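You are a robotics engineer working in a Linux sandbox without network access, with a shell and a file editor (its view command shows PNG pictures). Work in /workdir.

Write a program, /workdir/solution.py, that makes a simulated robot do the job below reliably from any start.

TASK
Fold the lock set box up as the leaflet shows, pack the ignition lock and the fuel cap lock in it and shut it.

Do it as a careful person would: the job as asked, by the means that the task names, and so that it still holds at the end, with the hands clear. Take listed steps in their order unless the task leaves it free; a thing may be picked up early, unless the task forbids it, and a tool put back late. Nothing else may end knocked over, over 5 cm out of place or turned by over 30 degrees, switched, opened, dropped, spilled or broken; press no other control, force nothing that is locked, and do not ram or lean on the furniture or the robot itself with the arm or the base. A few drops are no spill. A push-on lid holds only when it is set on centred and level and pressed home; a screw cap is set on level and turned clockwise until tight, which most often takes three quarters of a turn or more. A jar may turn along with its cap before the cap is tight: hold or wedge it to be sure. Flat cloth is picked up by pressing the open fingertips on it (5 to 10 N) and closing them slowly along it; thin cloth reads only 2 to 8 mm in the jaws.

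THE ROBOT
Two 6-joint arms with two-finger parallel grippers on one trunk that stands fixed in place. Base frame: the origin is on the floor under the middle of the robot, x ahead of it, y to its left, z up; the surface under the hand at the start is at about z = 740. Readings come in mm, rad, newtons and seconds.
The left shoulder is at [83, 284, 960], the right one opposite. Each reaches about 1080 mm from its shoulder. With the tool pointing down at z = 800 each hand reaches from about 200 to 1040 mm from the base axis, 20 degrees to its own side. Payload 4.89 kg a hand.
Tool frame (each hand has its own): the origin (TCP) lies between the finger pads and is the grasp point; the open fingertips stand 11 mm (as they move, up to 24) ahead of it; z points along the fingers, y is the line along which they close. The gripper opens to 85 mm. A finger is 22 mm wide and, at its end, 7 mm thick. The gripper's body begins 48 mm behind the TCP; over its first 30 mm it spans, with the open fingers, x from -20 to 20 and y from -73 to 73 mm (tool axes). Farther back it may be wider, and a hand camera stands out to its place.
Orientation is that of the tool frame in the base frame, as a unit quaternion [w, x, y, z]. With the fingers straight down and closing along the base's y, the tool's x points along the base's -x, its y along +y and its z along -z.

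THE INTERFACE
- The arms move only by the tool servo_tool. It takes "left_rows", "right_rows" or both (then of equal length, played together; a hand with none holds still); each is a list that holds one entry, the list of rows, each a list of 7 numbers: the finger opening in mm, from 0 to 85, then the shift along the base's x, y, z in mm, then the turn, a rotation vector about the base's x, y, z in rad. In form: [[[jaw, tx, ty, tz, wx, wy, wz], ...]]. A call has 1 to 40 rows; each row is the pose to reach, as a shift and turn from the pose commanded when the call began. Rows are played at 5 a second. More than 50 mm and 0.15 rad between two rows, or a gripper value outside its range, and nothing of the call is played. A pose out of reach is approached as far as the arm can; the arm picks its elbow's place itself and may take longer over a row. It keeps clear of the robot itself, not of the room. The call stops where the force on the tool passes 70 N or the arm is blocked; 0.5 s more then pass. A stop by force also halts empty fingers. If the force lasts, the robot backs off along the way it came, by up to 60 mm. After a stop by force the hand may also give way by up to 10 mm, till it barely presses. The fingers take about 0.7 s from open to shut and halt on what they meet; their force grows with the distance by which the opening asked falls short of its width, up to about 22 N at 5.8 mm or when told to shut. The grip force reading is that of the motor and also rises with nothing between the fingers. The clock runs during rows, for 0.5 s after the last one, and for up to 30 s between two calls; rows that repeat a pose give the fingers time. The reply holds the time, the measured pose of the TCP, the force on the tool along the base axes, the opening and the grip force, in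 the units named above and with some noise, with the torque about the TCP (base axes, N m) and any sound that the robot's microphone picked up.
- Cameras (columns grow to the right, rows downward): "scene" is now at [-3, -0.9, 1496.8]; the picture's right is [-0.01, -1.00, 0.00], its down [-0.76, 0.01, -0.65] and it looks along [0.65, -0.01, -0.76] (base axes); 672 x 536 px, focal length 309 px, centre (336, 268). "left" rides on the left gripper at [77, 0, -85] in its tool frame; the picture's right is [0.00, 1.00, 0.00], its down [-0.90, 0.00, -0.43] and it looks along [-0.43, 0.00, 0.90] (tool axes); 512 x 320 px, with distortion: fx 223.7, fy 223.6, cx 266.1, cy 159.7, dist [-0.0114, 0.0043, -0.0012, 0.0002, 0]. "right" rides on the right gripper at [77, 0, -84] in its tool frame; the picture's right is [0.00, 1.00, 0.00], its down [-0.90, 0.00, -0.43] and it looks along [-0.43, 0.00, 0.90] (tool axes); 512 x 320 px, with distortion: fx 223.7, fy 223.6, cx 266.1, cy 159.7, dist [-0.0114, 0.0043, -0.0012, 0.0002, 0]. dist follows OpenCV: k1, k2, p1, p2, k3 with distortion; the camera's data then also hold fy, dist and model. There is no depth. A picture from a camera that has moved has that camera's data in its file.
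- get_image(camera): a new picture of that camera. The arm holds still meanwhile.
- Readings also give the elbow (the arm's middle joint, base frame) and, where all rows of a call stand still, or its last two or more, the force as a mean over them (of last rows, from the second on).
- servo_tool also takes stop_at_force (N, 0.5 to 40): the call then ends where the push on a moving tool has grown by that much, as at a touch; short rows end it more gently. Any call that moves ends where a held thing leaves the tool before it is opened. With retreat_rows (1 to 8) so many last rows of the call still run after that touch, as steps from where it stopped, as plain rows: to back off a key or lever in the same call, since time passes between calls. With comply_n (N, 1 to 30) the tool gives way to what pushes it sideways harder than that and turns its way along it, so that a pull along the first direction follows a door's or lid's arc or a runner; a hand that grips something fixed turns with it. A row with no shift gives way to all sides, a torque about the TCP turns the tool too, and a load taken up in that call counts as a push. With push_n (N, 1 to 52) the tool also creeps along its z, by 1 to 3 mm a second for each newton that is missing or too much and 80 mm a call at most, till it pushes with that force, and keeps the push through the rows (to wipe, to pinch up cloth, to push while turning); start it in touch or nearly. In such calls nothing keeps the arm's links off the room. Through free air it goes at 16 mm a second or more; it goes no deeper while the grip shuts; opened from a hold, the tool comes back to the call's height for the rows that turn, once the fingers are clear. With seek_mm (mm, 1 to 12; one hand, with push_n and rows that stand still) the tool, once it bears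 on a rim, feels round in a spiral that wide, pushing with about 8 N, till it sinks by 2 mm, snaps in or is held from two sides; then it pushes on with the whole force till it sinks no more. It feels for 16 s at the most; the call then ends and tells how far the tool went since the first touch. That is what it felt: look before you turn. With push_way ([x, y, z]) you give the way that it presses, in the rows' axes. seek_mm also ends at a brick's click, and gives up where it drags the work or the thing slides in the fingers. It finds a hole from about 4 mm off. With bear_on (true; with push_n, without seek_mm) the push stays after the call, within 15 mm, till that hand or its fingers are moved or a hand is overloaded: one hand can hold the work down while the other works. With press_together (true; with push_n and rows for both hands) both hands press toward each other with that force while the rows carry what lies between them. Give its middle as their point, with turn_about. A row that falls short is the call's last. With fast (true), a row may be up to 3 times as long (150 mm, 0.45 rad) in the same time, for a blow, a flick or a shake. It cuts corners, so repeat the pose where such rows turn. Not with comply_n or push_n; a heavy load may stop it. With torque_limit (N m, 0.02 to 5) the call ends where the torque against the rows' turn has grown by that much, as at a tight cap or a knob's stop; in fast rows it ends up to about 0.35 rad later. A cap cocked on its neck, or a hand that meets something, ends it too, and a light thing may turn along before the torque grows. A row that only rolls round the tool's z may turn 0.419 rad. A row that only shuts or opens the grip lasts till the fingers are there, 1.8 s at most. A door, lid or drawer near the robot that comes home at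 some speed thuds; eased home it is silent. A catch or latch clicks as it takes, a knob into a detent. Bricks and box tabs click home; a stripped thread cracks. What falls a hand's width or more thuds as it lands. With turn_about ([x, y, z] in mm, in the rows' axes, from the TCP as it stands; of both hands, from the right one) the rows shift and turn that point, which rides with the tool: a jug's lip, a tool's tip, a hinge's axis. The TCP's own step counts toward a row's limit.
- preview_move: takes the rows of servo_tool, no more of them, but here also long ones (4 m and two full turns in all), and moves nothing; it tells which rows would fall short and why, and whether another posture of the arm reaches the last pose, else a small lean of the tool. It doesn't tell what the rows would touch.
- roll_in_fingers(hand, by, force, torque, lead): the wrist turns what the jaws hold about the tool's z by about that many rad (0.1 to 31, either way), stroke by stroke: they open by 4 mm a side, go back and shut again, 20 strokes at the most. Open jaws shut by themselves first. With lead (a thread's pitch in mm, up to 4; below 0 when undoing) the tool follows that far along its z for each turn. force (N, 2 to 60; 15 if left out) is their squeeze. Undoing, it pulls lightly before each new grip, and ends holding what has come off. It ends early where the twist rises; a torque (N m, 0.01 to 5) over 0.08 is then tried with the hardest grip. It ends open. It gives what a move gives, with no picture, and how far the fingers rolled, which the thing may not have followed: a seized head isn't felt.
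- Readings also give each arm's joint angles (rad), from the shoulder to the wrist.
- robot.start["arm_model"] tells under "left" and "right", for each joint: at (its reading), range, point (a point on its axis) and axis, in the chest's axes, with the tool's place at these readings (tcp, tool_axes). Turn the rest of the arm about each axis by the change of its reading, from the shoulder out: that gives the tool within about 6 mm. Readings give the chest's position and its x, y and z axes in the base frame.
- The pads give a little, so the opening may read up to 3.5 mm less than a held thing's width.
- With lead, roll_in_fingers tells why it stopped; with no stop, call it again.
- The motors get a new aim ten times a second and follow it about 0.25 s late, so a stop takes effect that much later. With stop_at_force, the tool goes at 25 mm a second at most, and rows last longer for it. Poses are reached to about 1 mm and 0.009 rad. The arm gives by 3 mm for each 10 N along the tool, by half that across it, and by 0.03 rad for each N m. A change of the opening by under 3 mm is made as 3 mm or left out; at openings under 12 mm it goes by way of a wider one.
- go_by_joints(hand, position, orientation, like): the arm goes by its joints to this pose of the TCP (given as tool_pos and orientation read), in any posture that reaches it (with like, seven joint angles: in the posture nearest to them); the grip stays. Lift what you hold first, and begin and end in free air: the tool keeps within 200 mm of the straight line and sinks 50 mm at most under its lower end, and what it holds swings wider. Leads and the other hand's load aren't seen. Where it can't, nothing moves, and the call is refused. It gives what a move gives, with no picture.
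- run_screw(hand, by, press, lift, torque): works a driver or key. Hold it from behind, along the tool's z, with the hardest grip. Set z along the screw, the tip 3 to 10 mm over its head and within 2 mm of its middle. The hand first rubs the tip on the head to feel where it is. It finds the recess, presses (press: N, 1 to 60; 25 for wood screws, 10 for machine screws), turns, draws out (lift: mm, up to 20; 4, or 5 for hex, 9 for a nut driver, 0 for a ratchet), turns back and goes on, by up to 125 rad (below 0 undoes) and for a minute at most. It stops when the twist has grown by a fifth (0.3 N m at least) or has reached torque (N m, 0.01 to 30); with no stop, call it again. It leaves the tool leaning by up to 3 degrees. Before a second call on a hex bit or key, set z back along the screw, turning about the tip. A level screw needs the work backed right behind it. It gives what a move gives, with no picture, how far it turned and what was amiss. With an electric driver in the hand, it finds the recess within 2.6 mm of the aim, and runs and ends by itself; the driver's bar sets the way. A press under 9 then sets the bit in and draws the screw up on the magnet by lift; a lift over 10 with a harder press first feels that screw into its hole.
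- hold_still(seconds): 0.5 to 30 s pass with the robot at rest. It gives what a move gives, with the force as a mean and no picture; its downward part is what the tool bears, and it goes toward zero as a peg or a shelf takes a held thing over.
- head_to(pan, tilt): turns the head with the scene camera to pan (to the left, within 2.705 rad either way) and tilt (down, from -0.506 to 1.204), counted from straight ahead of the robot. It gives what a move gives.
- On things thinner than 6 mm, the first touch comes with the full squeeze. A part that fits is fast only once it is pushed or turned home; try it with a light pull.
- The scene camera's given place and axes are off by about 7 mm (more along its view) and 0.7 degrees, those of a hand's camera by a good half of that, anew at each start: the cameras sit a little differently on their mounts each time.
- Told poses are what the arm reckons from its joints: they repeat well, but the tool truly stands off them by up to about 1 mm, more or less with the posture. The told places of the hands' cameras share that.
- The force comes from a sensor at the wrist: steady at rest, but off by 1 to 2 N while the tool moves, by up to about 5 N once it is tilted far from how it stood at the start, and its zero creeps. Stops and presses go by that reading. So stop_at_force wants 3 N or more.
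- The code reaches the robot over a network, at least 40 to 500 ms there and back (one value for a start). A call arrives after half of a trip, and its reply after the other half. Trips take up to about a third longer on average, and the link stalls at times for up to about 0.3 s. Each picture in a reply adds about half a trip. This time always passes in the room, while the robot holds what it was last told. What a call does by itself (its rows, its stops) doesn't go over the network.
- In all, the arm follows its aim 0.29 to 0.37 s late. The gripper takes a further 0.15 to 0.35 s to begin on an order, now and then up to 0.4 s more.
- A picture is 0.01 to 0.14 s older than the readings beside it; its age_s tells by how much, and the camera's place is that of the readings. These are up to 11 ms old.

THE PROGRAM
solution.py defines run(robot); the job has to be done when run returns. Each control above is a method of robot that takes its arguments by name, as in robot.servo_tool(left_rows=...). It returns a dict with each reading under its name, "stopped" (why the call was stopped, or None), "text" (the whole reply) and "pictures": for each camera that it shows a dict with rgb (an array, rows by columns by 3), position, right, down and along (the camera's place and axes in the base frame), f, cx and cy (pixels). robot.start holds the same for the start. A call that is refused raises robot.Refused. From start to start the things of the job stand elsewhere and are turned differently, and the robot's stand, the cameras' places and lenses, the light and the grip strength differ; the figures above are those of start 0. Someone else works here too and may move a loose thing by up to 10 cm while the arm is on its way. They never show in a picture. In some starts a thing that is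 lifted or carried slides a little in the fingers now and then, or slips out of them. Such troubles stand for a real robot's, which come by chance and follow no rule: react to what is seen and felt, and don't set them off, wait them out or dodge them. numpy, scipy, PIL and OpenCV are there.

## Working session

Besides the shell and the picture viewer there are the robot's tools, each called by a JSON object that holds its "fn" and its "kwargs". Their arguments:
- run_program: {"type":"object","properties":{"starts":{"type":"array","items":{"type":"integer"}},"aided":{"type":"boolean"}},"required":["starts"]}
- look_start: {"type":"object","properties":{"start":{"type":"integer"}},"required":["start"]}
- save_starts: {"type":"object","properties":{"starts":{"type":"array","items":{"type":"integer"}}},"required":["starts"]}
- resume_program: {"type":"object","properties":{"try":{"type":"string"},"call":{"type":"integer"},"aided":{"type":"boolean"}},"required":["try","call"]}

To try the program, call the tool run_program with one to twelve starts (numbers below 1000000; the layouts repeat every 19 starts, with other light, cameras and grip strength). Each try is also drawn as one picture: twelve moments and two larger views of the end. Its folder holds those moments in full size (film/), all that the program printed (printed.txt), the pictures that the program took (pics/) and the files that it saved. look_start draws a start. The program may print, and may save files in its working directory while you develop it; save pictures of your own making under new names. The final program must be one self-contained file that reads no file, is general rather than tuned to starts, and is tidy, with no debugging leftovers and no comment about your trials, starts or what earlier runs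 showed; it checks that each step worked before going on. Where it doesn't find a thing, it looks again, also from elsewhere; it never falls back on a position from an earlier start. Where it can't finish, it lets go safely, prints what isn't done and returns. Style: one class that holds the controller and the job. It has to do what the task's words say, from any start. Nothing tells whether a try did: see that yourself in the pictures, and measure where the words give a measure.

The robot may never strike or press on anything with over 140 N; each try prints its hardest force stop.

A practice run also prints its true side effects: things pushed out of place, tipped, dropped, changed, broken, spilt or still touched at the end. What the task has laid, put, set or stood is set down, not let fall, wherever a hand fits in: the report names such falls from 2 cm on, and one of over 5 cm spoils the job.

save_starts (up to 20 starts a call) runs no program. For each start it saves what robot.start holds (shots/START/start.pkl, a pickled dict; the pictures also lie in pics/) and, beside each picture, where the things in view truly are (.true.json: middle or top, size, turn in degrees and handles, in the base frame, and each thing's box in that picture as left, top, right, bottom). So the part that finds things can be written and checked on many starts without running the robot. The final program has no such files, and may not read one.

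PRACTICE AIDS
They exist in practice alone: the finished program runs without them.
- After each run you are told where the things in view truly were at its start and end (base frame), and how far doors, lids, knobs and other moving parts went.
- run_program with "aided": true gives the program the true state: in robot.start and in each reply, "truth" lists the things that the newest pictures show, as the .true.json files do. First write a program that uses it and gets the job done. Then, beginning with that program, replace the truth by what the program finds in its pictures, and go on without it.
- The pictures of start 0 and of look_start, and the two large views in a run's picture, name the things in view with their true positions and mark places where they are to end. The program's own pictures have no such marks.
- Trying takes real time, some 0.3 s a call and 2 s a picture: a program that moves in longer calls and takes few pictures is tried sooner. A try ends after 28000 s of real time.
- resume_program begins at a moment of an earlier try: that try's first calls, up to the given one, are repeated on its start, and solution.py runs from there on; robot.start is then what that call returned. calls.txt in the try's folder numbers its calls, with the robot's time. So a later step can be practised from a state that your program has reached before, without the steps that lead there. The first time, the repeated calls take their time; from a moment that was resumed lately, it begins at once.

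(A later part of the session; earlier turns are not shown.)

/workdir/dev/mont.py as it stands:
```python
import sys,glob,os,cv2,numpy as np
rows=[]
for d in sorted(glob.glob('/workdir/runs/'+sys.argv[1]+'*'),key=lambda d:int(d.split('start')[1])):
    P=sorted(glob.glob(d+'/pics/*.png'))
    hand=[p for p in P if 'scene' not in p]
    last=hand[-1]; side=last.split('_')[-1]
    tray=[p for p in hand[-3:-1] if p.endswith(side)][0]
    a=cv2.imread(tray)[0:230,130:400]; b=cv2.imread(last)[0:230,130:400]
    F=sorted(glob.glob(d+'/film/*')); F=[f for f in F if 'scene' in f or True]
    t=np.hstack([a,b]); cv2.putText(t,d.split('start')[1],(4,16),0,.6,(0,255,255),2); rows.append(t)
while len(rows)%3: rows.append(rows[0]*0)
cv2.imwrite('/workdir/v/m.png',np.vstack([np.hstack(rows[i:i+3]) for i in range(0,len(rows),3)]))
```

{"fn": "run_program", "kwargs": {"starts": [836471,221301,344057,869457,465943,37662,335976,637516,428979,500556,22434,513762]}}

```text
start 836471: the program ran to its end; ended at 748 s after 312 calls; force stops 0; side effects: none; picture: runs/067_start836471/film.png
truly, at the start (base frame, mm): lock set box middle [725.0, -208.0, 741.0], turned 15.0 degrees; ignition lock middle [570.0, -396.0, 757.0], turned -73.0 degrees; lock set box inside top [724.0, -206.0, 743.0], turned 15.0 degrees; fuel cap lock middle [746.0, 198.0, 756.0], turned -143.0 degrees; lock set box lid flap middle [656.0, 48.0, 741.0], turned to 0.0 degrees (shut 90.0, open 0.0); lock set box left front ear middle [638.0, -329.0, 741.0], turned to -0.0 degrees (shut 90.0, open 0.0); lock set box lid middle [677.0, -33.0, 741.0], turned to -0.0 degrees (shut 90.0, open 0.0); lock set box left lid wing middle [575.0, -57.0, 741.0], turned to 0.0 degrees (shut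 90.0, open 0.0); lock set box right lid wing middle [778.0, -2.0, 741.0], turned to 0.0 degrees (shut 90.0, open 0.0); lock set box inner wall middle [763.0, -350.0, 741.0], turned to 0.0 degrees (shut 90.0, open 0.0); lock set box left side middle [613.0, -238.0, 741.0], turned to 0.0 degrees (shut 90.0, open 0.0); lock set box wall top middle [756.0, -324.0, 741.0], turned to -0.0 degrees (shut 90.0, open 0.0); lock set box back wall middle [700.0, -118.0, 741.0], turned to -0.0 degrees (shut 90.0, open 0.0); lock set box front wall middle [749.0, -298.0, 741.0], turned to -0.0 degrees (shut 90.0, open 0.0); lock set box left back ear middle [589.0, -148.0, 741.0], turned to 0.0 degrees (shut 90.0, open 0.0); lock set box right back ear middle [812.0, -88.0, 741.0], turned to 0.0 degrees (shut 90.0, open 0.0)
truly, at the end (base frame, mm): lock set box middle [616.0, -70.0, 741.0], turned 0.0 degrees; ignition lock middle [584.0, -67.0, 760.0], turned 49.0 degrees; lock set box inside top [616.0, -68.0, 743.0], turned 0.0 degrees; fuel cap lock middle [663.0, -68.0, 759.0], turned -144.0 degrees
truly, parts that move: lock set box lid flap turns from 90 (shut) to 0 (open) degrees: 0 at the start, 0 to 111.3 on the way, 87.9 at the end; lock set box left front ear turns from 90 (shut) to 0 (open) degrees: -0 at the start, -17.3 to 146.5 on the way, 89.6 at the end; lock set box lid turns from 90 (shut) to 0 (open) degrees: -0 at the start, -0.3 to 92.2 on the way, 92.2 at the end; lock set box left lid wing turns from 90 (shut) to 0 (open) degrees: 0 at the start, 0 to 159.7 on the way, 95.3 at the end; lock set box right lid wing turns from 90 (shut) to 0 (open) degrees: 0 at the start, 0 to 160 on the way, 95.5 at the end; lock set box inner wall turns from 90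 (shut) to 0 (open) degrees: 0 at the start, -0.3 to 122.8 on the way, 90.6 at the end; lock set box left side turns from 90 (shut) to 0 (open) degrees: 0 at the start, 0 to 142.2 on the way, 90 at the end; lock set box wall top turns from 90 (shut) to 0 (open) degrees: -0 at the start, -0 to 90.3 on the way, 88.6 at the end
The box is folded, both locks are in it and its lid is shut.

start 221301: the program ran to its end; ended at 731 s after 276 calls; force stops 0; side effects: none; picture: runs/067_start221301/film.png
truly, at the start (base frame, mm): lock set box middle [775.0, 15.0, 741.0], turned -146.0 degrees; ignition lock middle [678.0, -375.0, 757.0], turned -91.0 degrees; lock set box inside top [776.0, 13.0, 743.0], turned -146.0 degrees; fuel cap lock middle [919.0, 251.0, 756.0], turned 143.0 degrees; lock set box inner wall middle [692.0, 137.0, 741.0], turned to 0.0 degrees (shut 90.0, open 0.0); lock set box wall top middle [707.0, 115.0, 741.0], turned to -0.0 degrees (shut 90.0, open 0.0); lock set box front wall middle [722.0, 92.0, 741.0], turned to -0.0 degrees (shut 90.0, open 0.0); lock set box left front ear middle [817.0, 158.0, 741.0], turned to -0.0 degrees (shut 90.0, open 0.0); lock set box right back ear middle [731.0, -127.0, 741.0], turned to 0.0 degrees (shut 90.0, open 0.0); lock set box right side middle [679.0, -50.0, 741.0], turned to 0.0 degrees (shut 90.0, open 0.0); lock set box right front ear middle [626.0, 29.0, 741.0], turned to -0.0 degrees (shut 90.0, open 0.0); lock set box right lid wing middle [790.0, -197.0, 741.0], turned to 0.0 degrees (shut 90.0, open 0.0); lock set box left side middle [871.0, 79.0, 741.0], turned to 0.0 degrees (shut 90.0, open 0.0); lock set box back wall middle [827.0, -63.0, 741.0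], turned to -0.0 degrees (shut 90.0, open 0.0); lock set box lid middle [876.0, -136.0, 741.0], turned to -0.0 degrees (shut 90.0, open 0.0); lock set box lid flap middle [922.0, -205.0, 741.0], turned to 0.0 degrees (shut 90.0, open 0.0)
truly, at the end (base frame, mm): 
truly, parts that move: lock set box inner wall turns from 90 (shut) to 0 (open) degrees: 0 at the start, -0.2 to 122.8 on the way, 91.9 at the end; lock set box wall top turns from 90 (shut) to 0 (open) degrees: -0 at the start, -0 to 88.8 on the way, 87.3 at the end; lock set box front wall turns from 90 (shut) to 0 (open) degrees: -0 at the start, -0 to 90.6 on the way, 89.4 at the end; lock set box left front ear turns from 90 (shut) to 0 (open) degrees: -0 at the start, -14.9 to 145.6 on the way, 89.6 at the end; lock set box right back ear turns from 90 (shut) to 0 (open) degrees: 0 at the start, -16.4 to 145.3 on the way, 89.4 at the end; lock set box right side turns from 90 (shut) to 0 (open) degrees: 0 at the start, 0 to 142 on the way, 89.5 at the end; lock set box right front ear turns from 90 (shut) to 0 (open) degrees: -0 at the start, -16.4 to 147.3 on the way, 89.6 at the end; lock set box right lid wing turns from 90 (shut) to 0 (open) degrees: 0 at the start, 0 to 159.8 on the way, 95.3 at the end
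The box is folded, both locks are in it and its lid is shut.

start 344057: the program ran to its end; ended at 619 s after 269 calls; force stops 0; side effects: none; picture: runs/067_start344057/film.png
truly, at the start (base frame, mm): lock set box middle [702.0, 6.0, 741.0], turned 27.0 degrees; ignition lock middle [724.0, -413.0, 757.0], turned 21.0 degrees; lock set box inside top [701.0, 8.0, 743.0], turned 27.0 degrees; fuel cap lock middle [917.0, 188.0, 756.0], turned -107.0 degrees; lock set box lid flap middle [582.0, 242.0, 741.0], turned to 0.0 degrees (shut 90.0, open 0.0); lock set box lid middle [620.0, 168.0, 741.0], turned to -0.0 degrees (shut 90.0, open 0.0); lock set box right lid wing middle [712.0, 218.0, 741.0], turned to 0.0 degrees (shut 90.0, open 0.0); lock set box left front ear middle [642.0, -131.0, 741.0], turned to -0.0 degrees (shut 90.0, open 0.0); lock set box left lid wing middle [525.0, 123.0, 741.0], turned to 0.0 degrees (shut 90.0, open 0.0); lock set box inner wall middle [769.0, -125.0, 741.0], turned to -0.0 degrees (shut 90.0, open 0.0); lock set box back wall middle [660.0, 90.0, 741.0], turned to -0.0 degrees (shut 90.0, open 0.0); lock set box wall top middle [757.0, -101.0, 741.0], turned to -0.0 degrees (shut 90.0, open 0.0); lock set box right back ear middle [763.0, 141.0, 741.0], turned to 0.0 degrees (shut 90.0, open 0.0); lock set box front wall middle [745.0, -77.0, 741.0], turned to -0.0 degrees (shut 90.0, open 0.0); lock set box left back ear middle [557.0, 37.0, 741.0], turned to 0.0 degrees (shut 90.0, open 0.0); lock set box left side middle [599.0, -46.0, 741.0], turned to 0.0 degrees (shut 90.0, open 0.0)
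truly, at the end (base frame, mm): lock set box middle [715.0, -69.0, 741.0], turned 0.0 degrees; ignition lock middle [683.0, -66.0, 760.0], turned 50.0 degrees; lock set box inside top [714.0, -67.0, 743.0], turned 0.0 degrees; fuel cap lock middle [757.0, -68.0, 759.0], turned -107.0 degrees
truly, parts that move: lock set box lid flap turns from 90 (shut) to 0 (open) degrees: 0 at the start, 0 to 109.2 on the way, 86.3 at the end; lock set box lid turns from 90 (shut) to 0 (open) degrees: -0 at the start, -0.2 to 93.4 on the way, 93.4 at the end; lock set box right lid wing turns from 90 (shut) to 0 (open) degrees: 0 at the start, 0 to 158 on the way, 94 at the end; lock set box left front ear turns from 90 (shut) to 0 (open) degrees: -0 at the start, -14.3 to 144.3 on the way, 89.6 at the end; lock set box left lid wing turns from 90 (shut) to 0 (open) degrees: 0 at the start, 0 to 159.3 on the way, 94.8 at the end; lock set box inner wall turns from 90 (shut) to 0 (open) degrees: -0 at the start, -0.1 to 122.5 on the way, 93.3 at the end; lock set box back wall turns from 90 (shut) to 0 (open) degrees: -0 at the start, -0.9 to 90.5 on the way, 87.6 at the end; lock set box wall top turns from 90 (shut) to 0 (open) degrees: -0 at the start, -0 to 86.2 on the way, 85.9 at the end
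The box is folded, both locks are in it and its lid is shut.

start 869457: the program ran to its end; ended at 701 s after 272 calls; force stops 0; side effects: none; picture: runs/067_start869457/film.png
truly, at the start (base frame, mm): lock set box middle [728.0, -39.0, 741.0], turned -137.0 degrees; ignition lock middle [964.0, -363.0, 757.0], turned -179.0 degrees; lock set box inside top [730.0, -40.0, 743.0], turned -137.0 degrees; fuel cap lock middle [812.0, 322.0, 756.0], turned -117.0 degrees; lock set box right back ear middle [707.0, -186.0, 741.0], turned to 0.0 degrees (shut 90.0, open 0.0); lock set box right lid wing middle [778.0, -245.0, 741.0], turned to 0.0 degrees (shut 90.0, open 0.0); lock set box right side middle [644.0, -118.0, 741.0], turned to 0.0 degrees (shut 90.0, open 0.0); lock set box lid middle [852.0, -171.0, 741.0], turned to -0.0 degrees (shut 90.0, open 0.0); lock set box back wall middle [792.0, -107.0, 741.0], turned to -0.0 degrees (shut 90.0, open 0.0); lock set box lid flap middle [909.0, -232.0, 741.0], turned to 0.0 degrees (shut 90.0, open 0.0); lock set box right front ear middle [579.0, -49.0, 741.0], turned to -0.0 degrees (shut 90.0, open 0.0); lock set box front wall middle [665.0, 29.0, 741.0], turned to -0.0 degrees (shut 90.0, open 0.0); lock set box left lid wing middle [931.0, -102.0, 741.0], turned to 0.0 degrees (shut 90.0, open 0.0); lock set box left back ear middle [876.0, -28.0, 741.0], turned to 0.0 degrees (shut 90.0, open 0.0); lock set box wall top middle [646.0, 49.0, 741.0], turned to -0.0 degrees (shut 90.0, open 0.0); lock set box left side middle [813.0, 40.0, 741.0], turned to 0.0 degrees (shut 90.0, open 0.0)
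truly, at the end (base frame, mm): 
truly, parts that move: lock set box right back ear turns from 90 (shut) to 0 (open) degrees: 0 at the start, -14.8 to 146.5 on the way, 89.6 at the end; lock set box right lid wing turns from 90 (shut) to 0 (open) degrees: 0 at the start, 0 to 157.7 on the way, 94.1 at the end; lock set box right side turns from 90 (shut) to 0 (open) degrees: 0 at the start, 0 to 141.6 on the way, 90.2 at the end; lock set box lid turns from 90 (shut) to 0 (open) degrees: -0 at the start, -0.2 to 91.9 on the way, 91.9 at the end; lock set box back wall turns from 90 (shut) to 0 (open) degrees: -0 at the start, -1.1 to 90.5 on the way, 89.4 at the end; lock set box lid flap turns from 90 (shut) to 0 (open) degrees: 0 at the start, 0 to 111.5 on the way, 88.2 at the end; lock set box right front ear turns from 90 (shut) to 0 (open) degrees: -0 at the start, -14.8 to 144.3 on the way, 89.6 at the end; lock set box front wall turns from 90 (shut) to 0 (open) degrees: -0 at the start, -0 to 91.1 on the way, 89.4 at the end
The box is folded, both locks are in it and its lid is shut.

start 465943: the program ran to its end; ended at 650 s after 293 calls; force stops 0; side effects: none; picture: runs/067_start465943/film.png
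truly, at the start (base frame, mm): lock set box middle [723.0, 126.0, 741.0], turned 171.0 degrees; ignition lock middle [542.0, -135.0, 757.0], turned 62.0 degrees; lock set box inside top [723.0, 125.0, 743.0], turned 171.0 degrees; fuel cap lock middle [822.0, 399.0, 756.0], turned 33.0 degrees; lock set box right front ear middle [624.0, 238.0, 741.0], turned to -0.0 degrees (shut 90.0, open 0.0); lock set box inner wall middle [746.0, 272.0, 741.0], turned to 0.0 degrees (shut 90.0, open 0.0); lock set box wall top middle [742.0, 246.0, 741.0], turned to -0.0 degrees (shut 90.0, open 0.0); lock set box front wall middle [738.0, 219.0, 741.0], turned to -0.0 degrees (shut 90.0, open 0.0); lock set box right side middle [609.0, 144.0, 741.0], turned to 0.0 degrees (shut 90.0, open 0.0); lock set box right lid wing middle [591.0, -39.0, 741.0], turned to 0.0 degrees (shut 90.0, open 0.0); lock set box lid flap middle [682.0, -135.0, 741.0], turned to 0.0 degrees (shut 90.0, open 0.0); lock set box lid middle [695.0, -53.0, 741.0], turned to -0.0 degrees (shut 90.0, open 0.0); lock set box right back ear middle [595.0, 53.0, 741.0], turned to 0.0 degrees (shut 90.0, open 0.0); lock set box left front ear middle [852.0, 202.0, 741.0], turned to -0.0 degrees (shut 90.0, open 0.0); lock set box back wall middle [709.0, 34.0, 741.0], turned to -0.0 degrees (shut 90.0, open 0.0); lock set box left side middle [837.0, 108.0, 741.0], turned to 0.0 degrees (shut 90.0, open 0.0)
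truly, at the end (base frame, mm): lock set box middle [613.0, 70.0, 741.0], turned 179.0 degrees
truly, parts that move: lock set box right front ear turns from 90 (shut) to 0 (open) degrees: -0 at the start, -18.3 to 145 on the way, 89.6 at the end; lock set box inner wall turns from 90 (shut) to 0 (open) degrees: 0 at the start, -0.1 to 122.7 on the way, 90.1 at the end; lock set box wall top turns from 90 (shut) to 0 (open) degrees: -0 at the start, -0 to 90.8 on the way, 89.1 at the end; lock set box front wall turns from 90 (shut) to 0 (open) degrees: -0 at the start, -0 to 90.5 on the way, 89.4 at the end; lock set box right side turns from 90 (shut) to 0 (open) degrees: 0 at the start, 0 to 142.6 on the way, 89.6 at the end; lock set box right lid wing turns from 90 (shut) to 0 (open) degrees: 0 at the start, 0 to 159.6 on the way, 95.1 at the end; lock set box lid flap turns from 90 (shut) to 0 (open) degrees: 0 at the start, 0 to 108.9 on the way, 85.3 at the end; lock set box lid turns from 90 (shut) to 0 (open) degrees: -0 at the start, -0.2 to 94.4 on the way, 94.4 at the end
The box is folded, both locks are in it and its lid is shut.

start 37662: the program ran to its end; ended at 601 s after 268 calls; force stops 0; side effects: none; picture: runs/067_start37662/film.png
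truly, at the start (base frame, mm): lock set box middle [634.0, 33.0, 741.0], turned -155.0 degrees; ignition lock middle [613.0, -323.0, 757.0], turned -116.0 degrees; lock set box inside top [634.0, 31.0, 743.0], turned -155.0 degrees; fuel cap lock middle [769.0, 421.0, 756.0], turned -151.0 degrees; lock set box right lid wing middle [617.0, -179.0, 741.0], turned to 0.0 degrees (shut 90.0, open 0.0); lock set box right back ear middle [568.0, -100.0, 741.0], turned to 0.0 degrees (shut 90.0, open 0.0); lock set box lid middle [711.0, -132.0, 741.0], turned to -0.0 degrees (shut 90.0, open 0.0); lock set box lid flap middle [746.0, -207.0, 741.0], turned to 0.0 degrees (shut 90.0, open 0.0); lock set box back wall middle [673.0, -52.0, 741.0], turned to -0.0 degrees (shut 90.0, open 0.0); lock set box inner wall middle [571.0, 166.0, 741.0], turned to 0.0 degrees (shut 90.0, open 0.0); lock set box left front ear middle [698.0, 168.0, 741.0], turned to -0.0 degrees (shut 90.0, open 0.0); lock set box right side middle [529.0, -17.0, 741.0], turned to 0.0 degrees (shut 90.0, open 0.0); lock set box wall top middle [582.0, 142.0, 741.0], turned to -0.0 degrees (shut 90.0, open 0.0); lock set box front wall middle [594.0, 117.0, 741.0], turned to -0.0 degrees (shut 90.0, open 0.0); lock set box left lid wing middle [807.0, -90.0, 741.0], turned to 0.0 degrees (shut 90.0, open 0.0); lock set box left back ear middle [778.0, -2.0, 741.0], turned to 0.0 degrees (shut 90.0, open 0.0)
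truly, at the end (base frame, mm): lock set box middle [614.0, 90.0, 741.0], turned 180.0 degrees
truly, parts that move: lock set box right lid wing turns from 90 (shut) to 0 (open) degrees: 0 at the start, 0 to 159.5 on the way, 94.7 at the end; lock set box right back ear turns from 90 (shut) to 0 (open) degrees: 0 at the start, -18.8 to 145.6 on the way, 89.5 at the end; lock set box lid turns from 90 (shut) to 0 (open) degrees: -0 at the start, -0.3 to 92.8 on the way, 92.8 at the end; lock set box lid flap turns from 90 (shut) to 0 (open) degrees: 0 at the start, 0 to 110.4 on the way, 87.1 at the end; lock set box back wall turns from 90 (shut) to 0 (open) degrees: -0 at the start, -1.3 to 90.5 on the way, 88.4 at the end; lock set box inner wall turns from 90 (shut) to 0 (open) degrees: 0 at the start, -0.4 to 122.8 on the way, 89.9 at the end; lock set box left front ear turns from 90 (shut) to 0 (open) degrees: -0 at the start, -12.5 to 146.3 on the way, 89.6 at the end; lock set box right side turns from 90 (shut) to 0 (open) degrees: 0 at the start, 0 to 142.8 on the way, 89.8 at the end
The box is folded, both locks are in it and its lid is shut.

start 335976: the program ran to its end; ended at 696 s after 285 calls; force stops 0; side effects: none; picture: runs/067_start335976/film.png
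truly, at the start (base frame, mm): lock set box middle [680.0, 32.0, 741.0], turned 157.0 degrees; ignition lock middle [635.0, -294.0, 757.0], turned -173.0 degrees; lock set box inside top [680.0, 31.0, 743.0], turned 157.0 degrees; fuel cap lock middle [589.0, 468.0, 756.0], turned -130.0 degrees; lock set box lid flap middle [575.0, -211.0, 741.0], turned to 0.0 degrees (shut 90.0, open 0.0); lock set box right lid wing middle [511.0, -95.0, 741.0], turned to 0.0 degrees (shut 90.0, open 0.0); lock set box lid middle [608.0, -134.0, 741.0], turned to -0.0 degrees (shut 90.0, open 0.0); lock set box right front ear middle [612.0, 165.0, 741.0], turned to -0.0 degrees (shut 90.0, open 0.0); lock set box left lid wing middle [704.0, -179.0, 741.0], turned to 0.0 degrees (shut 90.0, open 0.0); lock set box back wall middle [643.0, -53.0, 741.0], turned to -0.0 degrees (shut 90.0, open 0.0); lock set box right back ear middle [538.0, -7.0, 741.0], turned to 0.0 degrees (shut 90.0, open 0.0); lock set box right side middle [574.0, 78.0, 741.0], turned to 0.0 degrees (shut 90.0, open 0.0); lock set box inner wall middle [739.0, 168.0, 741.0], turned to 0.0 degrees (shut 90.0, open 0.0); lock set box wall top middle [728.0, 143.0, 741.0], turned to -0.0 degrees (shut 90.0, open 0.0); lock set box front wall middle [717.0, 118.0, 741.0], turned to -0.0 degrees (shut 90.0, open 0.0); lock set box left back ear middle [750.0, -99.0, 741.0], turned to 0.0 degrees (shut 90.0, open 0.0)
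truly, at the end (base frame, mm): 
truly, parts that move: lock set box lid flap turns from 90 (shut) to 0 (open) degrees: 0 at the start, 0 to 110 on the way, 87.8 at the end; lock set box right lid wing turns from 90 (shut) to 0 (open) degrees: 0 at the start, 0 to 159.1 on the way, 94.9 at the end; lock set box lid turns from 90 (shut) to 0 (open) degrees: -0 at the start, -0.1 to 92.3 on the way, 92.3 at the end; lock set box right front ear turns from 90 (shut) to 0 (open) degrees: -0 at the start, -16.5 to 147.3 on the way, 89.6 at the end; lock set box left lid wing turns from 90 (shut) to 0 (open) degrees: 0 at the start, 0 to 159.8 on the way, 95.3 at the end; lock set box back wall turns from 90 (shut) to 0 (open) degrees: -0 at the start, -1 to 90.5 on the way, 89.5 at the end; lock set box right back ear turns from 90 (shut) to 0 (open) degrees: 0 at the start, -16.5 to 146.8 on the way, 89.6 at the end; lock set box right side turns from 90 (shut) to 0 (open) degrees: 0 at the start, 0 to 142 on the way, 89.4 at the end
The box is folded, both locks are in it and its lid is shut.

start 637516: the program ran to its end; ended at 702 s after 275 calls; force stops 0; side effects: none; picture: runs/067_start637516/film.png
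truly, at the start (base frame, mm): lock set box middle [712.0, -3.0, 741.0], turned -124.0 degrees; ignition lock middle [821.0, -410.0, 757.0], turned 44.0 degrees; lock set box inside top [713.0, -4.0, 743.0], turned -124.0 degrees; fuel cap lock middle [859.0, 348.0, 756.0], turned -99.0 degrees; lock set box right side middle [648.0, -100.0, 741.0], turned to 0.0 degrees (shut 90.0, open 0.0); lock set box right back ear middle [725.0, -151.0, 741.0], turned to 0.0 degrees (shut 90.0, open 0.0); lock set box right front ear middle [569.0, -47.0, 741.0], turned to -0.0 degrees (shut 90.0, open 0.0); lock set box right lid wing middle [807.0, -193.0, 741.0], turned to 0.0 degrees (shut 90.0, open 0.0); lock set box back wall middle [790.0, -55.0, 741.0], turned to -0.0 degrees (shut 90.0, open 0.0); lock set box front wall middle [634.0, 48.0, 741.0], turned to -0.0 degrees (shut 90.0, open 0.0); lock set box wall top middle [611.0, 63.0, 741.0], turned to -0.0 degrees (shut 90.0, open 0.0); lock set box inner wall middle [589.0, 78.0, 741.0], turned to 0.0 degrees (shut 90.0, open 0.0); lock set box lid middle [863.0, -103.0, 741.0], turned to -0.0 degrees (shut 90.0, open 0.0); lock set box left side middle [776.0, 93.0, 741.0], turned to 0.0 degrees (shut 90.0, open 0.0); lock set box lid flap middle [933.0, -149.0, 741.0], turned to 0.0 degrees (shut 90.0, open 0.0)
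truly, at the end (base frame, mm): lock set box middle [711.0, 66.0, 741.0], turned -177.0 degrees
truly, parts that move: lock set box right side turns from 90 (shut) to 0 (open) degrees: 0 at the start, -0.2 to 142.4 on the way, 90.2 at the end; lock set box right back ear turns from 90 (shut) to 0 (open) degrees: 0 at the start, -17.6 to 144.7 on the way, 89.4 at the end; lock set box right front ear turns from 90 (shut) to 0 (open) degrees: -0 at the start, -17.7 to 144.9 on the way, 89.6 at the end; lock set box right lid wing turns from 90 (shut) to 0 (open) degrees: 0 at the start, 0 to 158.7 on the way, 94.7 at the end; lock set box back wall turns from 90 (shut) to 0 (open) degrees: -0 at the start, -0.9 to 90.5 on the way, 87.5 at the end; lock set box front wall turns from 90 (shut) to 0 (open) degrees: -0 at the start, -0 to 90.7 on the way, 89.4 at the end; lock set box wall top turns from 90 (shut) to 0 (open) degrees: -0 at the start, -0 to 95 on the way, 93 at the end; lock set box inner wall turns from 90 (shut) to 0 (open) degrees: 0 at the start, -0.1 to 122.2 on the way, 86.1 at the end
The box is folded, both locks are in it and its lid is shut.

start 428979: the program ran to its end; ended at 746 s after 286 calls; force stops 0; side effects: none; picture: runs/067_start428979/film.png
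truly, at the start (base frame, mm): lock set box middle [583.0, 45.0, 741.0], turned -17.0 degrees; ignition lock middle [663.0, -308.0, 757.0], turned 78.0 degrees; lock set box inside top [584.0, 47.0, 743.0], turned -17.0 degrees; fuel cap lock middle [541.0, 347.0, 756.0], turned -167.0 degrees; lock set box right front ear middle [665.0, -80.0, 741.0], turned to -0.0 degrees (shut 90.0, open 0.0); lock set box inner wall middle [539.0, -96.0, 741.0], turned to 0.0 degrees (shut 90.0, open 0.0); lock set box wall top middle [547.0, -70.0, 741.0], turned to -0.0 degrees (shut 90.0, open 0.0); lock set box front wall middle [556.0, -44.0, 741.0], turned to -0.0 degrees (shut 90.0, open 0.0); lock set box lid flap middle [662.0, 298.0, 741.0], turned to 0.0 degrees (shut 90.0, open 0.0); lock set box right side middle [694.0, 11.0, 741.0], turned to 0.0 degrees (shut 90.0, open 0.0); lock set box left lid wing middle [538.0, 252.0, 741.0], turned to 0.0 degrees (shut 90.0, open 0.0); lock set box lid middle [637.0, 218.0, 741.0], turned to -0.0 degrees (shut 90.0, open 0.0); lock set box right lid wing middle [738.0, 190.0, 741.0], turned to 0.0 degrees (shut 90.0, open 0.0); lock set box left front ear middle [445.0, -11.0, 741.0], turned to -0.0 degrees (shut 90.0, open 0.0); lock set box right back ear middle [721.0, 100.0, 741.0], turned to 0.0 degrees (shut 90.0, open 0.0); lock set box back wall middle [611.0, 134.0, 741.0], turned to -0.0 degrees (shut 90.0, open 0.0)
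truly, at the end (base frame, mm): lock set box middle [566.0, -30.0, 741.0], turned 0.0 degrees; ignition lock middle [535.0, -26.0, 760.0], turned 49.0 degrees; lock set box inside top [566.0, -28.0, 743.0], turned 0.0 degrees; fuel cap lock middle [611.0, -27.0, 759.0], turned -167.0 degrees
truly, parts that move: lock set box right front ear turns from 90 (shut) to 0 (open) degrees: -0 at the start, -12 to 146.3 on the way, 89.6 at the end; lock set box inner wall turns from 90 (shut) to 0 (open) degrees: 0 at the start, -0.5 to 123.4 on the way, 92.6 at the end; lock set box wall top turns from 90 (shut) to 0 (open) degrees: -0 at the start, -0 to 88 on the way, 86.6 at the end; lock set box front wall turns from 90 (shut) to 0 (open) degrees: -0 at the start, -0 to 90.6 on the way, 89.4 at the end; lock set box lid flap turns from 90 (shut) to 0 (open) degrees: 0 at the start, 0 to 109.1 on the way, 87.7 at the end; lock set box right side turns from 90 (shut) to 0 (open) degrees: 0 at the start, 0 to 140.3 on the way, 89.4 at the end; lock set box left lid wing turns from 90 (shut) to 0 (open) degrees: 0 at the start, 0 to 159.9 on the way, 95.5 at the end; lock set box lid turns from 90 (shut) to 0 (open) degrees: -0 at the start, -0.2 to 92.4 on the way, 92.4 at the end
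The box is folded, both locks are in it and its lid is shut.

start 500556: the program ran to its end; ended at 685 s after 296 calls; force stops 0; side effects: none; picture: runs/067_start500556/film.png
truly, at the start (base frame, mm): lock set box middle [601.0, -64.0, 741.0], turned -109.0 degrees; ignition lock middle [723.0, -364.0, 757.0], turned -163.0 degrees; lock set box inside top [603.0, -64.0, 743.0], turned -109.0 degrees; fuel cap lock middle [694.0, 106.0, 756.0], turned -8.0 degrees; lock set box right side middle [563.0, -173.0, 741.0], turned to 0.0 degrees (shut 90.0, open 0.0); lock set box right back ear middle [650.0, -203.0, 741.0], turned to 0.0 degrees (shut 90.0, open 0.0); lock set box right front ear middle [473.0, -141.0, 741.0], turned to -0.0 degrees (shut 90.0, open 0.0); lock set box left front ear middle [550.0, 77.0, 741.0], turned to -0.0 degrees (shut 90.0, open 0.0); lock set box left side middle [640.0, 46.0, 741.0], turned to 0.0 degrees (shut 90.0, open 0.0); lock set box wall top middle [487.0, -24.0, 741.0], turned to -0.0 degrees (shut 90.0, open 0.0); lock set box front wall middle [513.0, -33.0, 741.0], turned to -0.0 degrees (shut 90.0, open 0.0); lock set box inner wall middle [462.0, -15.0, 741.0], turned to -0.0 degrees (shut 90.0, open 0.0); lock set box right lid wing middle [740.0, -224.0, 741.0], turned to 0.0 degrees (shut 90.0, open 0.0); lock set box back wall middle [689.0, -95.0, 741.0], turned to -0.0 degrees (shut 90.0, open 0.0); lock set box left back ear middle [727.0, 15.0, 741.0], turned to 0.0 degrees (shut 90.0, open 0.0); lock set box lid middle [772.0, -124.0, 741.0], turned to -0.0 degrees (shut 90.0, open 0.0)
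truly, at the end (base frame, mm): lock set box middle [609.0, 64.0, 741.0], turned -179.0 degrees
truly, parts that move: lock set box right side turns from 90 (shut) to 0 (open) degrees: 0 at the start, -0.2 to 141.7 on the way, 89.7 at the end; lock set box right back ear turns from 90 (shut) to 0 (open) degrees: 0 at the start, -14.8 to 147.2 on the way, 89.5 at the end; lock set box right front ear turns from 90 (shut) to 0 (open) degrees: -0 at the start, -14.9 to 146.3 on the way, 89.6 at the end; lock set box left front ear turns from 90 (shut) to 0 (open) degrees: -0 at the start, -14.6 to 144.1 on the way, 89.6 at the end; lock set box left side turns from 90 (shut) to 0 (open) degrees: 0 at the start, -0.1 to 141.6 on the way, 89.4 at the end; lock set box wall top turns from 90 (shut) to 0 (open) degrees: -0 at the start, -0 to 89 on the way, 87.8 at the end; lock set box front wall turns from 90 (shut) to 0 (open) degrees: -0 at the start, -0 to 90.6 on the way, 89.4 at the end; lock set box inner wall turns from 90 (shut) to 0 (open) degrees: -0 at the start, -0.2 to 122.3 on the way, 91.4 at the end
The box is folded, both locks are in it and its lid is shut.

start 22434: the program ran to its end; ended at 706 s after 327 calls; force stops 0; side effects: none; picture: runs/067_start22434/film.png
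truly, at the start (base frame, mm): lock set box middle [763.0, 45.0, 741.0], turned 9.0 degrees; ignition lock middle [590.0, -308.0, 757.0], turned 62.0 degrees; lock set box inside top [762.0, 46.0, 743.0], turned 9.0 degrees; fuel cap lock middle [820.0, 360.0, 756.0], turned -113.0 degrees; lock set box lid flap middle [722.0, 306.0, 741.0], turned to 0.0 degrees (shut 90.0, open 0.0); lock set box left lid wing middle [631.0, 211.0, 741.0], turned to 0.0 degrees (shut 90.0, open 0.0); lock set box lid middle [735.0, 224.0, 741.0], turned to -0.0 degrees (shut 90.0, open 0.0); lock set box left back ear middle [634.0, 119.0, 741.0], turned to 0.0 degrees (shut 90.0, open 0.0); lock set box back wall middle [748.0, 137.0, 741.0], turned to -0.0 degrees (shut 90.0, open 0.0); lock set box right lid wing middle [838.0, 243.0, 741.0], turned to 0.0 degrees (shut 90.0, open 0.0); lock set box inner wall middle [785.0, -101.0, 741.0], turned to -0.0 degrees (shut 90.0, open 0.0); lock set box left front ear middle [663.0, -67.0, 741.0], turned to -0.0 degrees (shut 90.0, open 0.0); lock set box wall top middle [781.0, -75.0, 741.0], turned to -0.0 degrees (shut 90.0, open 0.0); lock set box right back ear middle [862.0, 154.0, 741.0], turned to 0.0 degrees (shut 90.0, open 0.0); lock set box left side middle [648.0, 27.0, 741.0], turned to 0.0 degrees (shut 90.0, open 0.0); lock set box front wall middle [777.0, -48.0, 741.0], turned to -0.0 degrees (shut 90.0, open 0.0)
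truly, at the end (base frame, mm): lock set box middle [665.0, -68.0, 741.0], turned 0.0 degrees; ignition lock middle [632.0, -65.0, 760.0], turned 50.0 degrees; lock set box inside top [665.0, -67.0, 743.0], turned 0.0 degrees; fuel cap lock middle [711.0, -67.0, 759.0], turned -113.0 degrees
truly, parts that move: lock set box lid flap turns from 90 (shut) to 0 (open) degrees: 0 at the start, 0 to 107.4 on the way, 87.1 at the end; lock set box left lid wing turns from 90 (shut) to 0 (open) degrees: 0 at the start, 0 to 158.5 on the way, 94.5 at the end; lock set box lid turns from 90 (shut) to 0 (open) degrees: -0 at the start, -0.1 to 92.8 on the way, 92.8 at the end; lock set box left back ear turns from 90 (shut) to 0 (open) degrees: 0 at the start, -18.6 to 147.8 on the way, 89.5 at the end; lock set box back wall turns from 90 (shut) to 0 (open) degrees: -0 at the start, -1 to 90.5 on the way, 89 at the end; lock set box right lid wing turns from 90 (shut) to 0 (open) degrees: 0 at the start, 0 to 159.1 on the way, 94.9 at the end; lock set box inner wall turns from 90 (shut) to 0 (open) degrees: -0 at the start, -0.1 to 122.1 on the way, 91.4 at the end; lock set box left front ear turns from 90 (shut) to 0 (open) degrees: -0 at the start, -18.7 to 147.6 on the way, 89.6 at the end
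The box is folded, both locks are in it and its lid is shut.

start 513762: the program ran to its end; ended at 722 s after 288 calls; force stops 0; side effects: none; picture: runs/067_start513762/film.png
truly, at the start (base frame, mm): lock set box middle [700.0, -41.0, 741.0], turned 20.0 degrees; ignition lock middle [820.0, -387.0, 757.0], turned -136.0 degrees; lock set box inside top [699.0, -40.0, 743.0], turned 20.0 degrees; fuel cap lock middle [705.0, 270.0, 756.0], turned 114.0 degrees; lock set box left lid wing middle [539.0, 97.0, 741.0], turned to 0.0 degrees (shut 90.0, open 0.0); lock set box lid flap middle [611.0, 208.0, 741.0], turned to 0.0 degrees (shut 90.0, open 0.0); lock set box lid middle [639.0, 130.0, 741.0], turned to -0.0 degrees (shut 90.0, open 0.0); lock set box left back ear middle [560.0, 8.0, 741.0], turned to 0.0 degrees (shut 90.0, open 0.0); lock set box back wall middle [669.0, 47.0, 741.0], turned to -0.0 degrees (shut 90.0, open 0.0); lock set box right lid wing middle [737.0, 168.0, 741.0], turned to 0.0 degrees (shut 90.0, open 0.0); lock set box left front ear middle [623.0, -169.0, 741.0], turned to -0.0 degrees (shut 90.0, open 0.0); lock set box left side middle [591.0, -80.0, 741.0], turned to 0.0 degrees (shut 90.0, open 0.0); lock set box inner wall middle [749.0, -180.0, 741.0], turned to 0.0 degrees (shut 90.0, open 0.0); lock set box right back ear middle [778.0, 85.0, 741.0], turned to 0.0 degrees (shut 90.0, open 0.0); lock set box wall top middle [740.0, -155.0, 741.0], turned to -0.0 degrees (shut 90.0, open 0.0); lock set box front wall middle [731.0, -129.0, 741.0], turned to -0.0 degrees (shut 90.0, open 0.0)
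truly, at the end (base frame, mm): lock set box middle [665.0, -71.0, 741.0], turned 0.0 degrees; ignition lock middle [634.0, -64.0, 760.0], turned -131.0 degrees; lock set box inside top [665.0, -69.0, 743.0], turned 0.0 degrees; fuel cap lock middle [712.0, -68.0, 759.0], turned 112.0 degrees
truly, parts that move: lock set box left lid wing turns from 90 (shut) to 0 (open) degrees: 0 at the start, 0 to 159.6 on the way, 95.2 at the end; lock set box lid flap turns from 90 (shut) to 0 (open) degrees: 0 at the start, 0 to 109.1 on the way, 85.8 at the end; lock set box lid turns from 90 (shut) to 0 (open) degrees: -0 at the start, -0.1 to 93.9 on the way, 93.9 at the end; lock set box left back ear turns from 90 (shut) to 0 (open) degrees: 0 at the start, -19.6 to 144 on the way, 89.4 at the end; lock set box back wall turns from 90 (shut) to 0 (open) degrees: -0 at the start, -0.9 to 90.5 on the way, 87.7 at the end; lock set box right lid wing turns from 90 (shut) to 0 (open) degrees: 0 at the start, 0 to 158.2 on the way, 94.4 at the end; lock set box left front ear turns from 90 (shut) to 0 (open) degrees: -0 at the start, -19.7 to 146.4 on the way, 89.6 at the end; lock set box left side turns from 90 (shut) to 0 (open) degrees: 0 at the start, 0 to 143.1 on the way, 90.1 at the end
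The box is folded, both locks are in it and its lid is shut.
```

```bash
cd /workdir && python3 dev/mont.py 067
```

```text
(no output)
```

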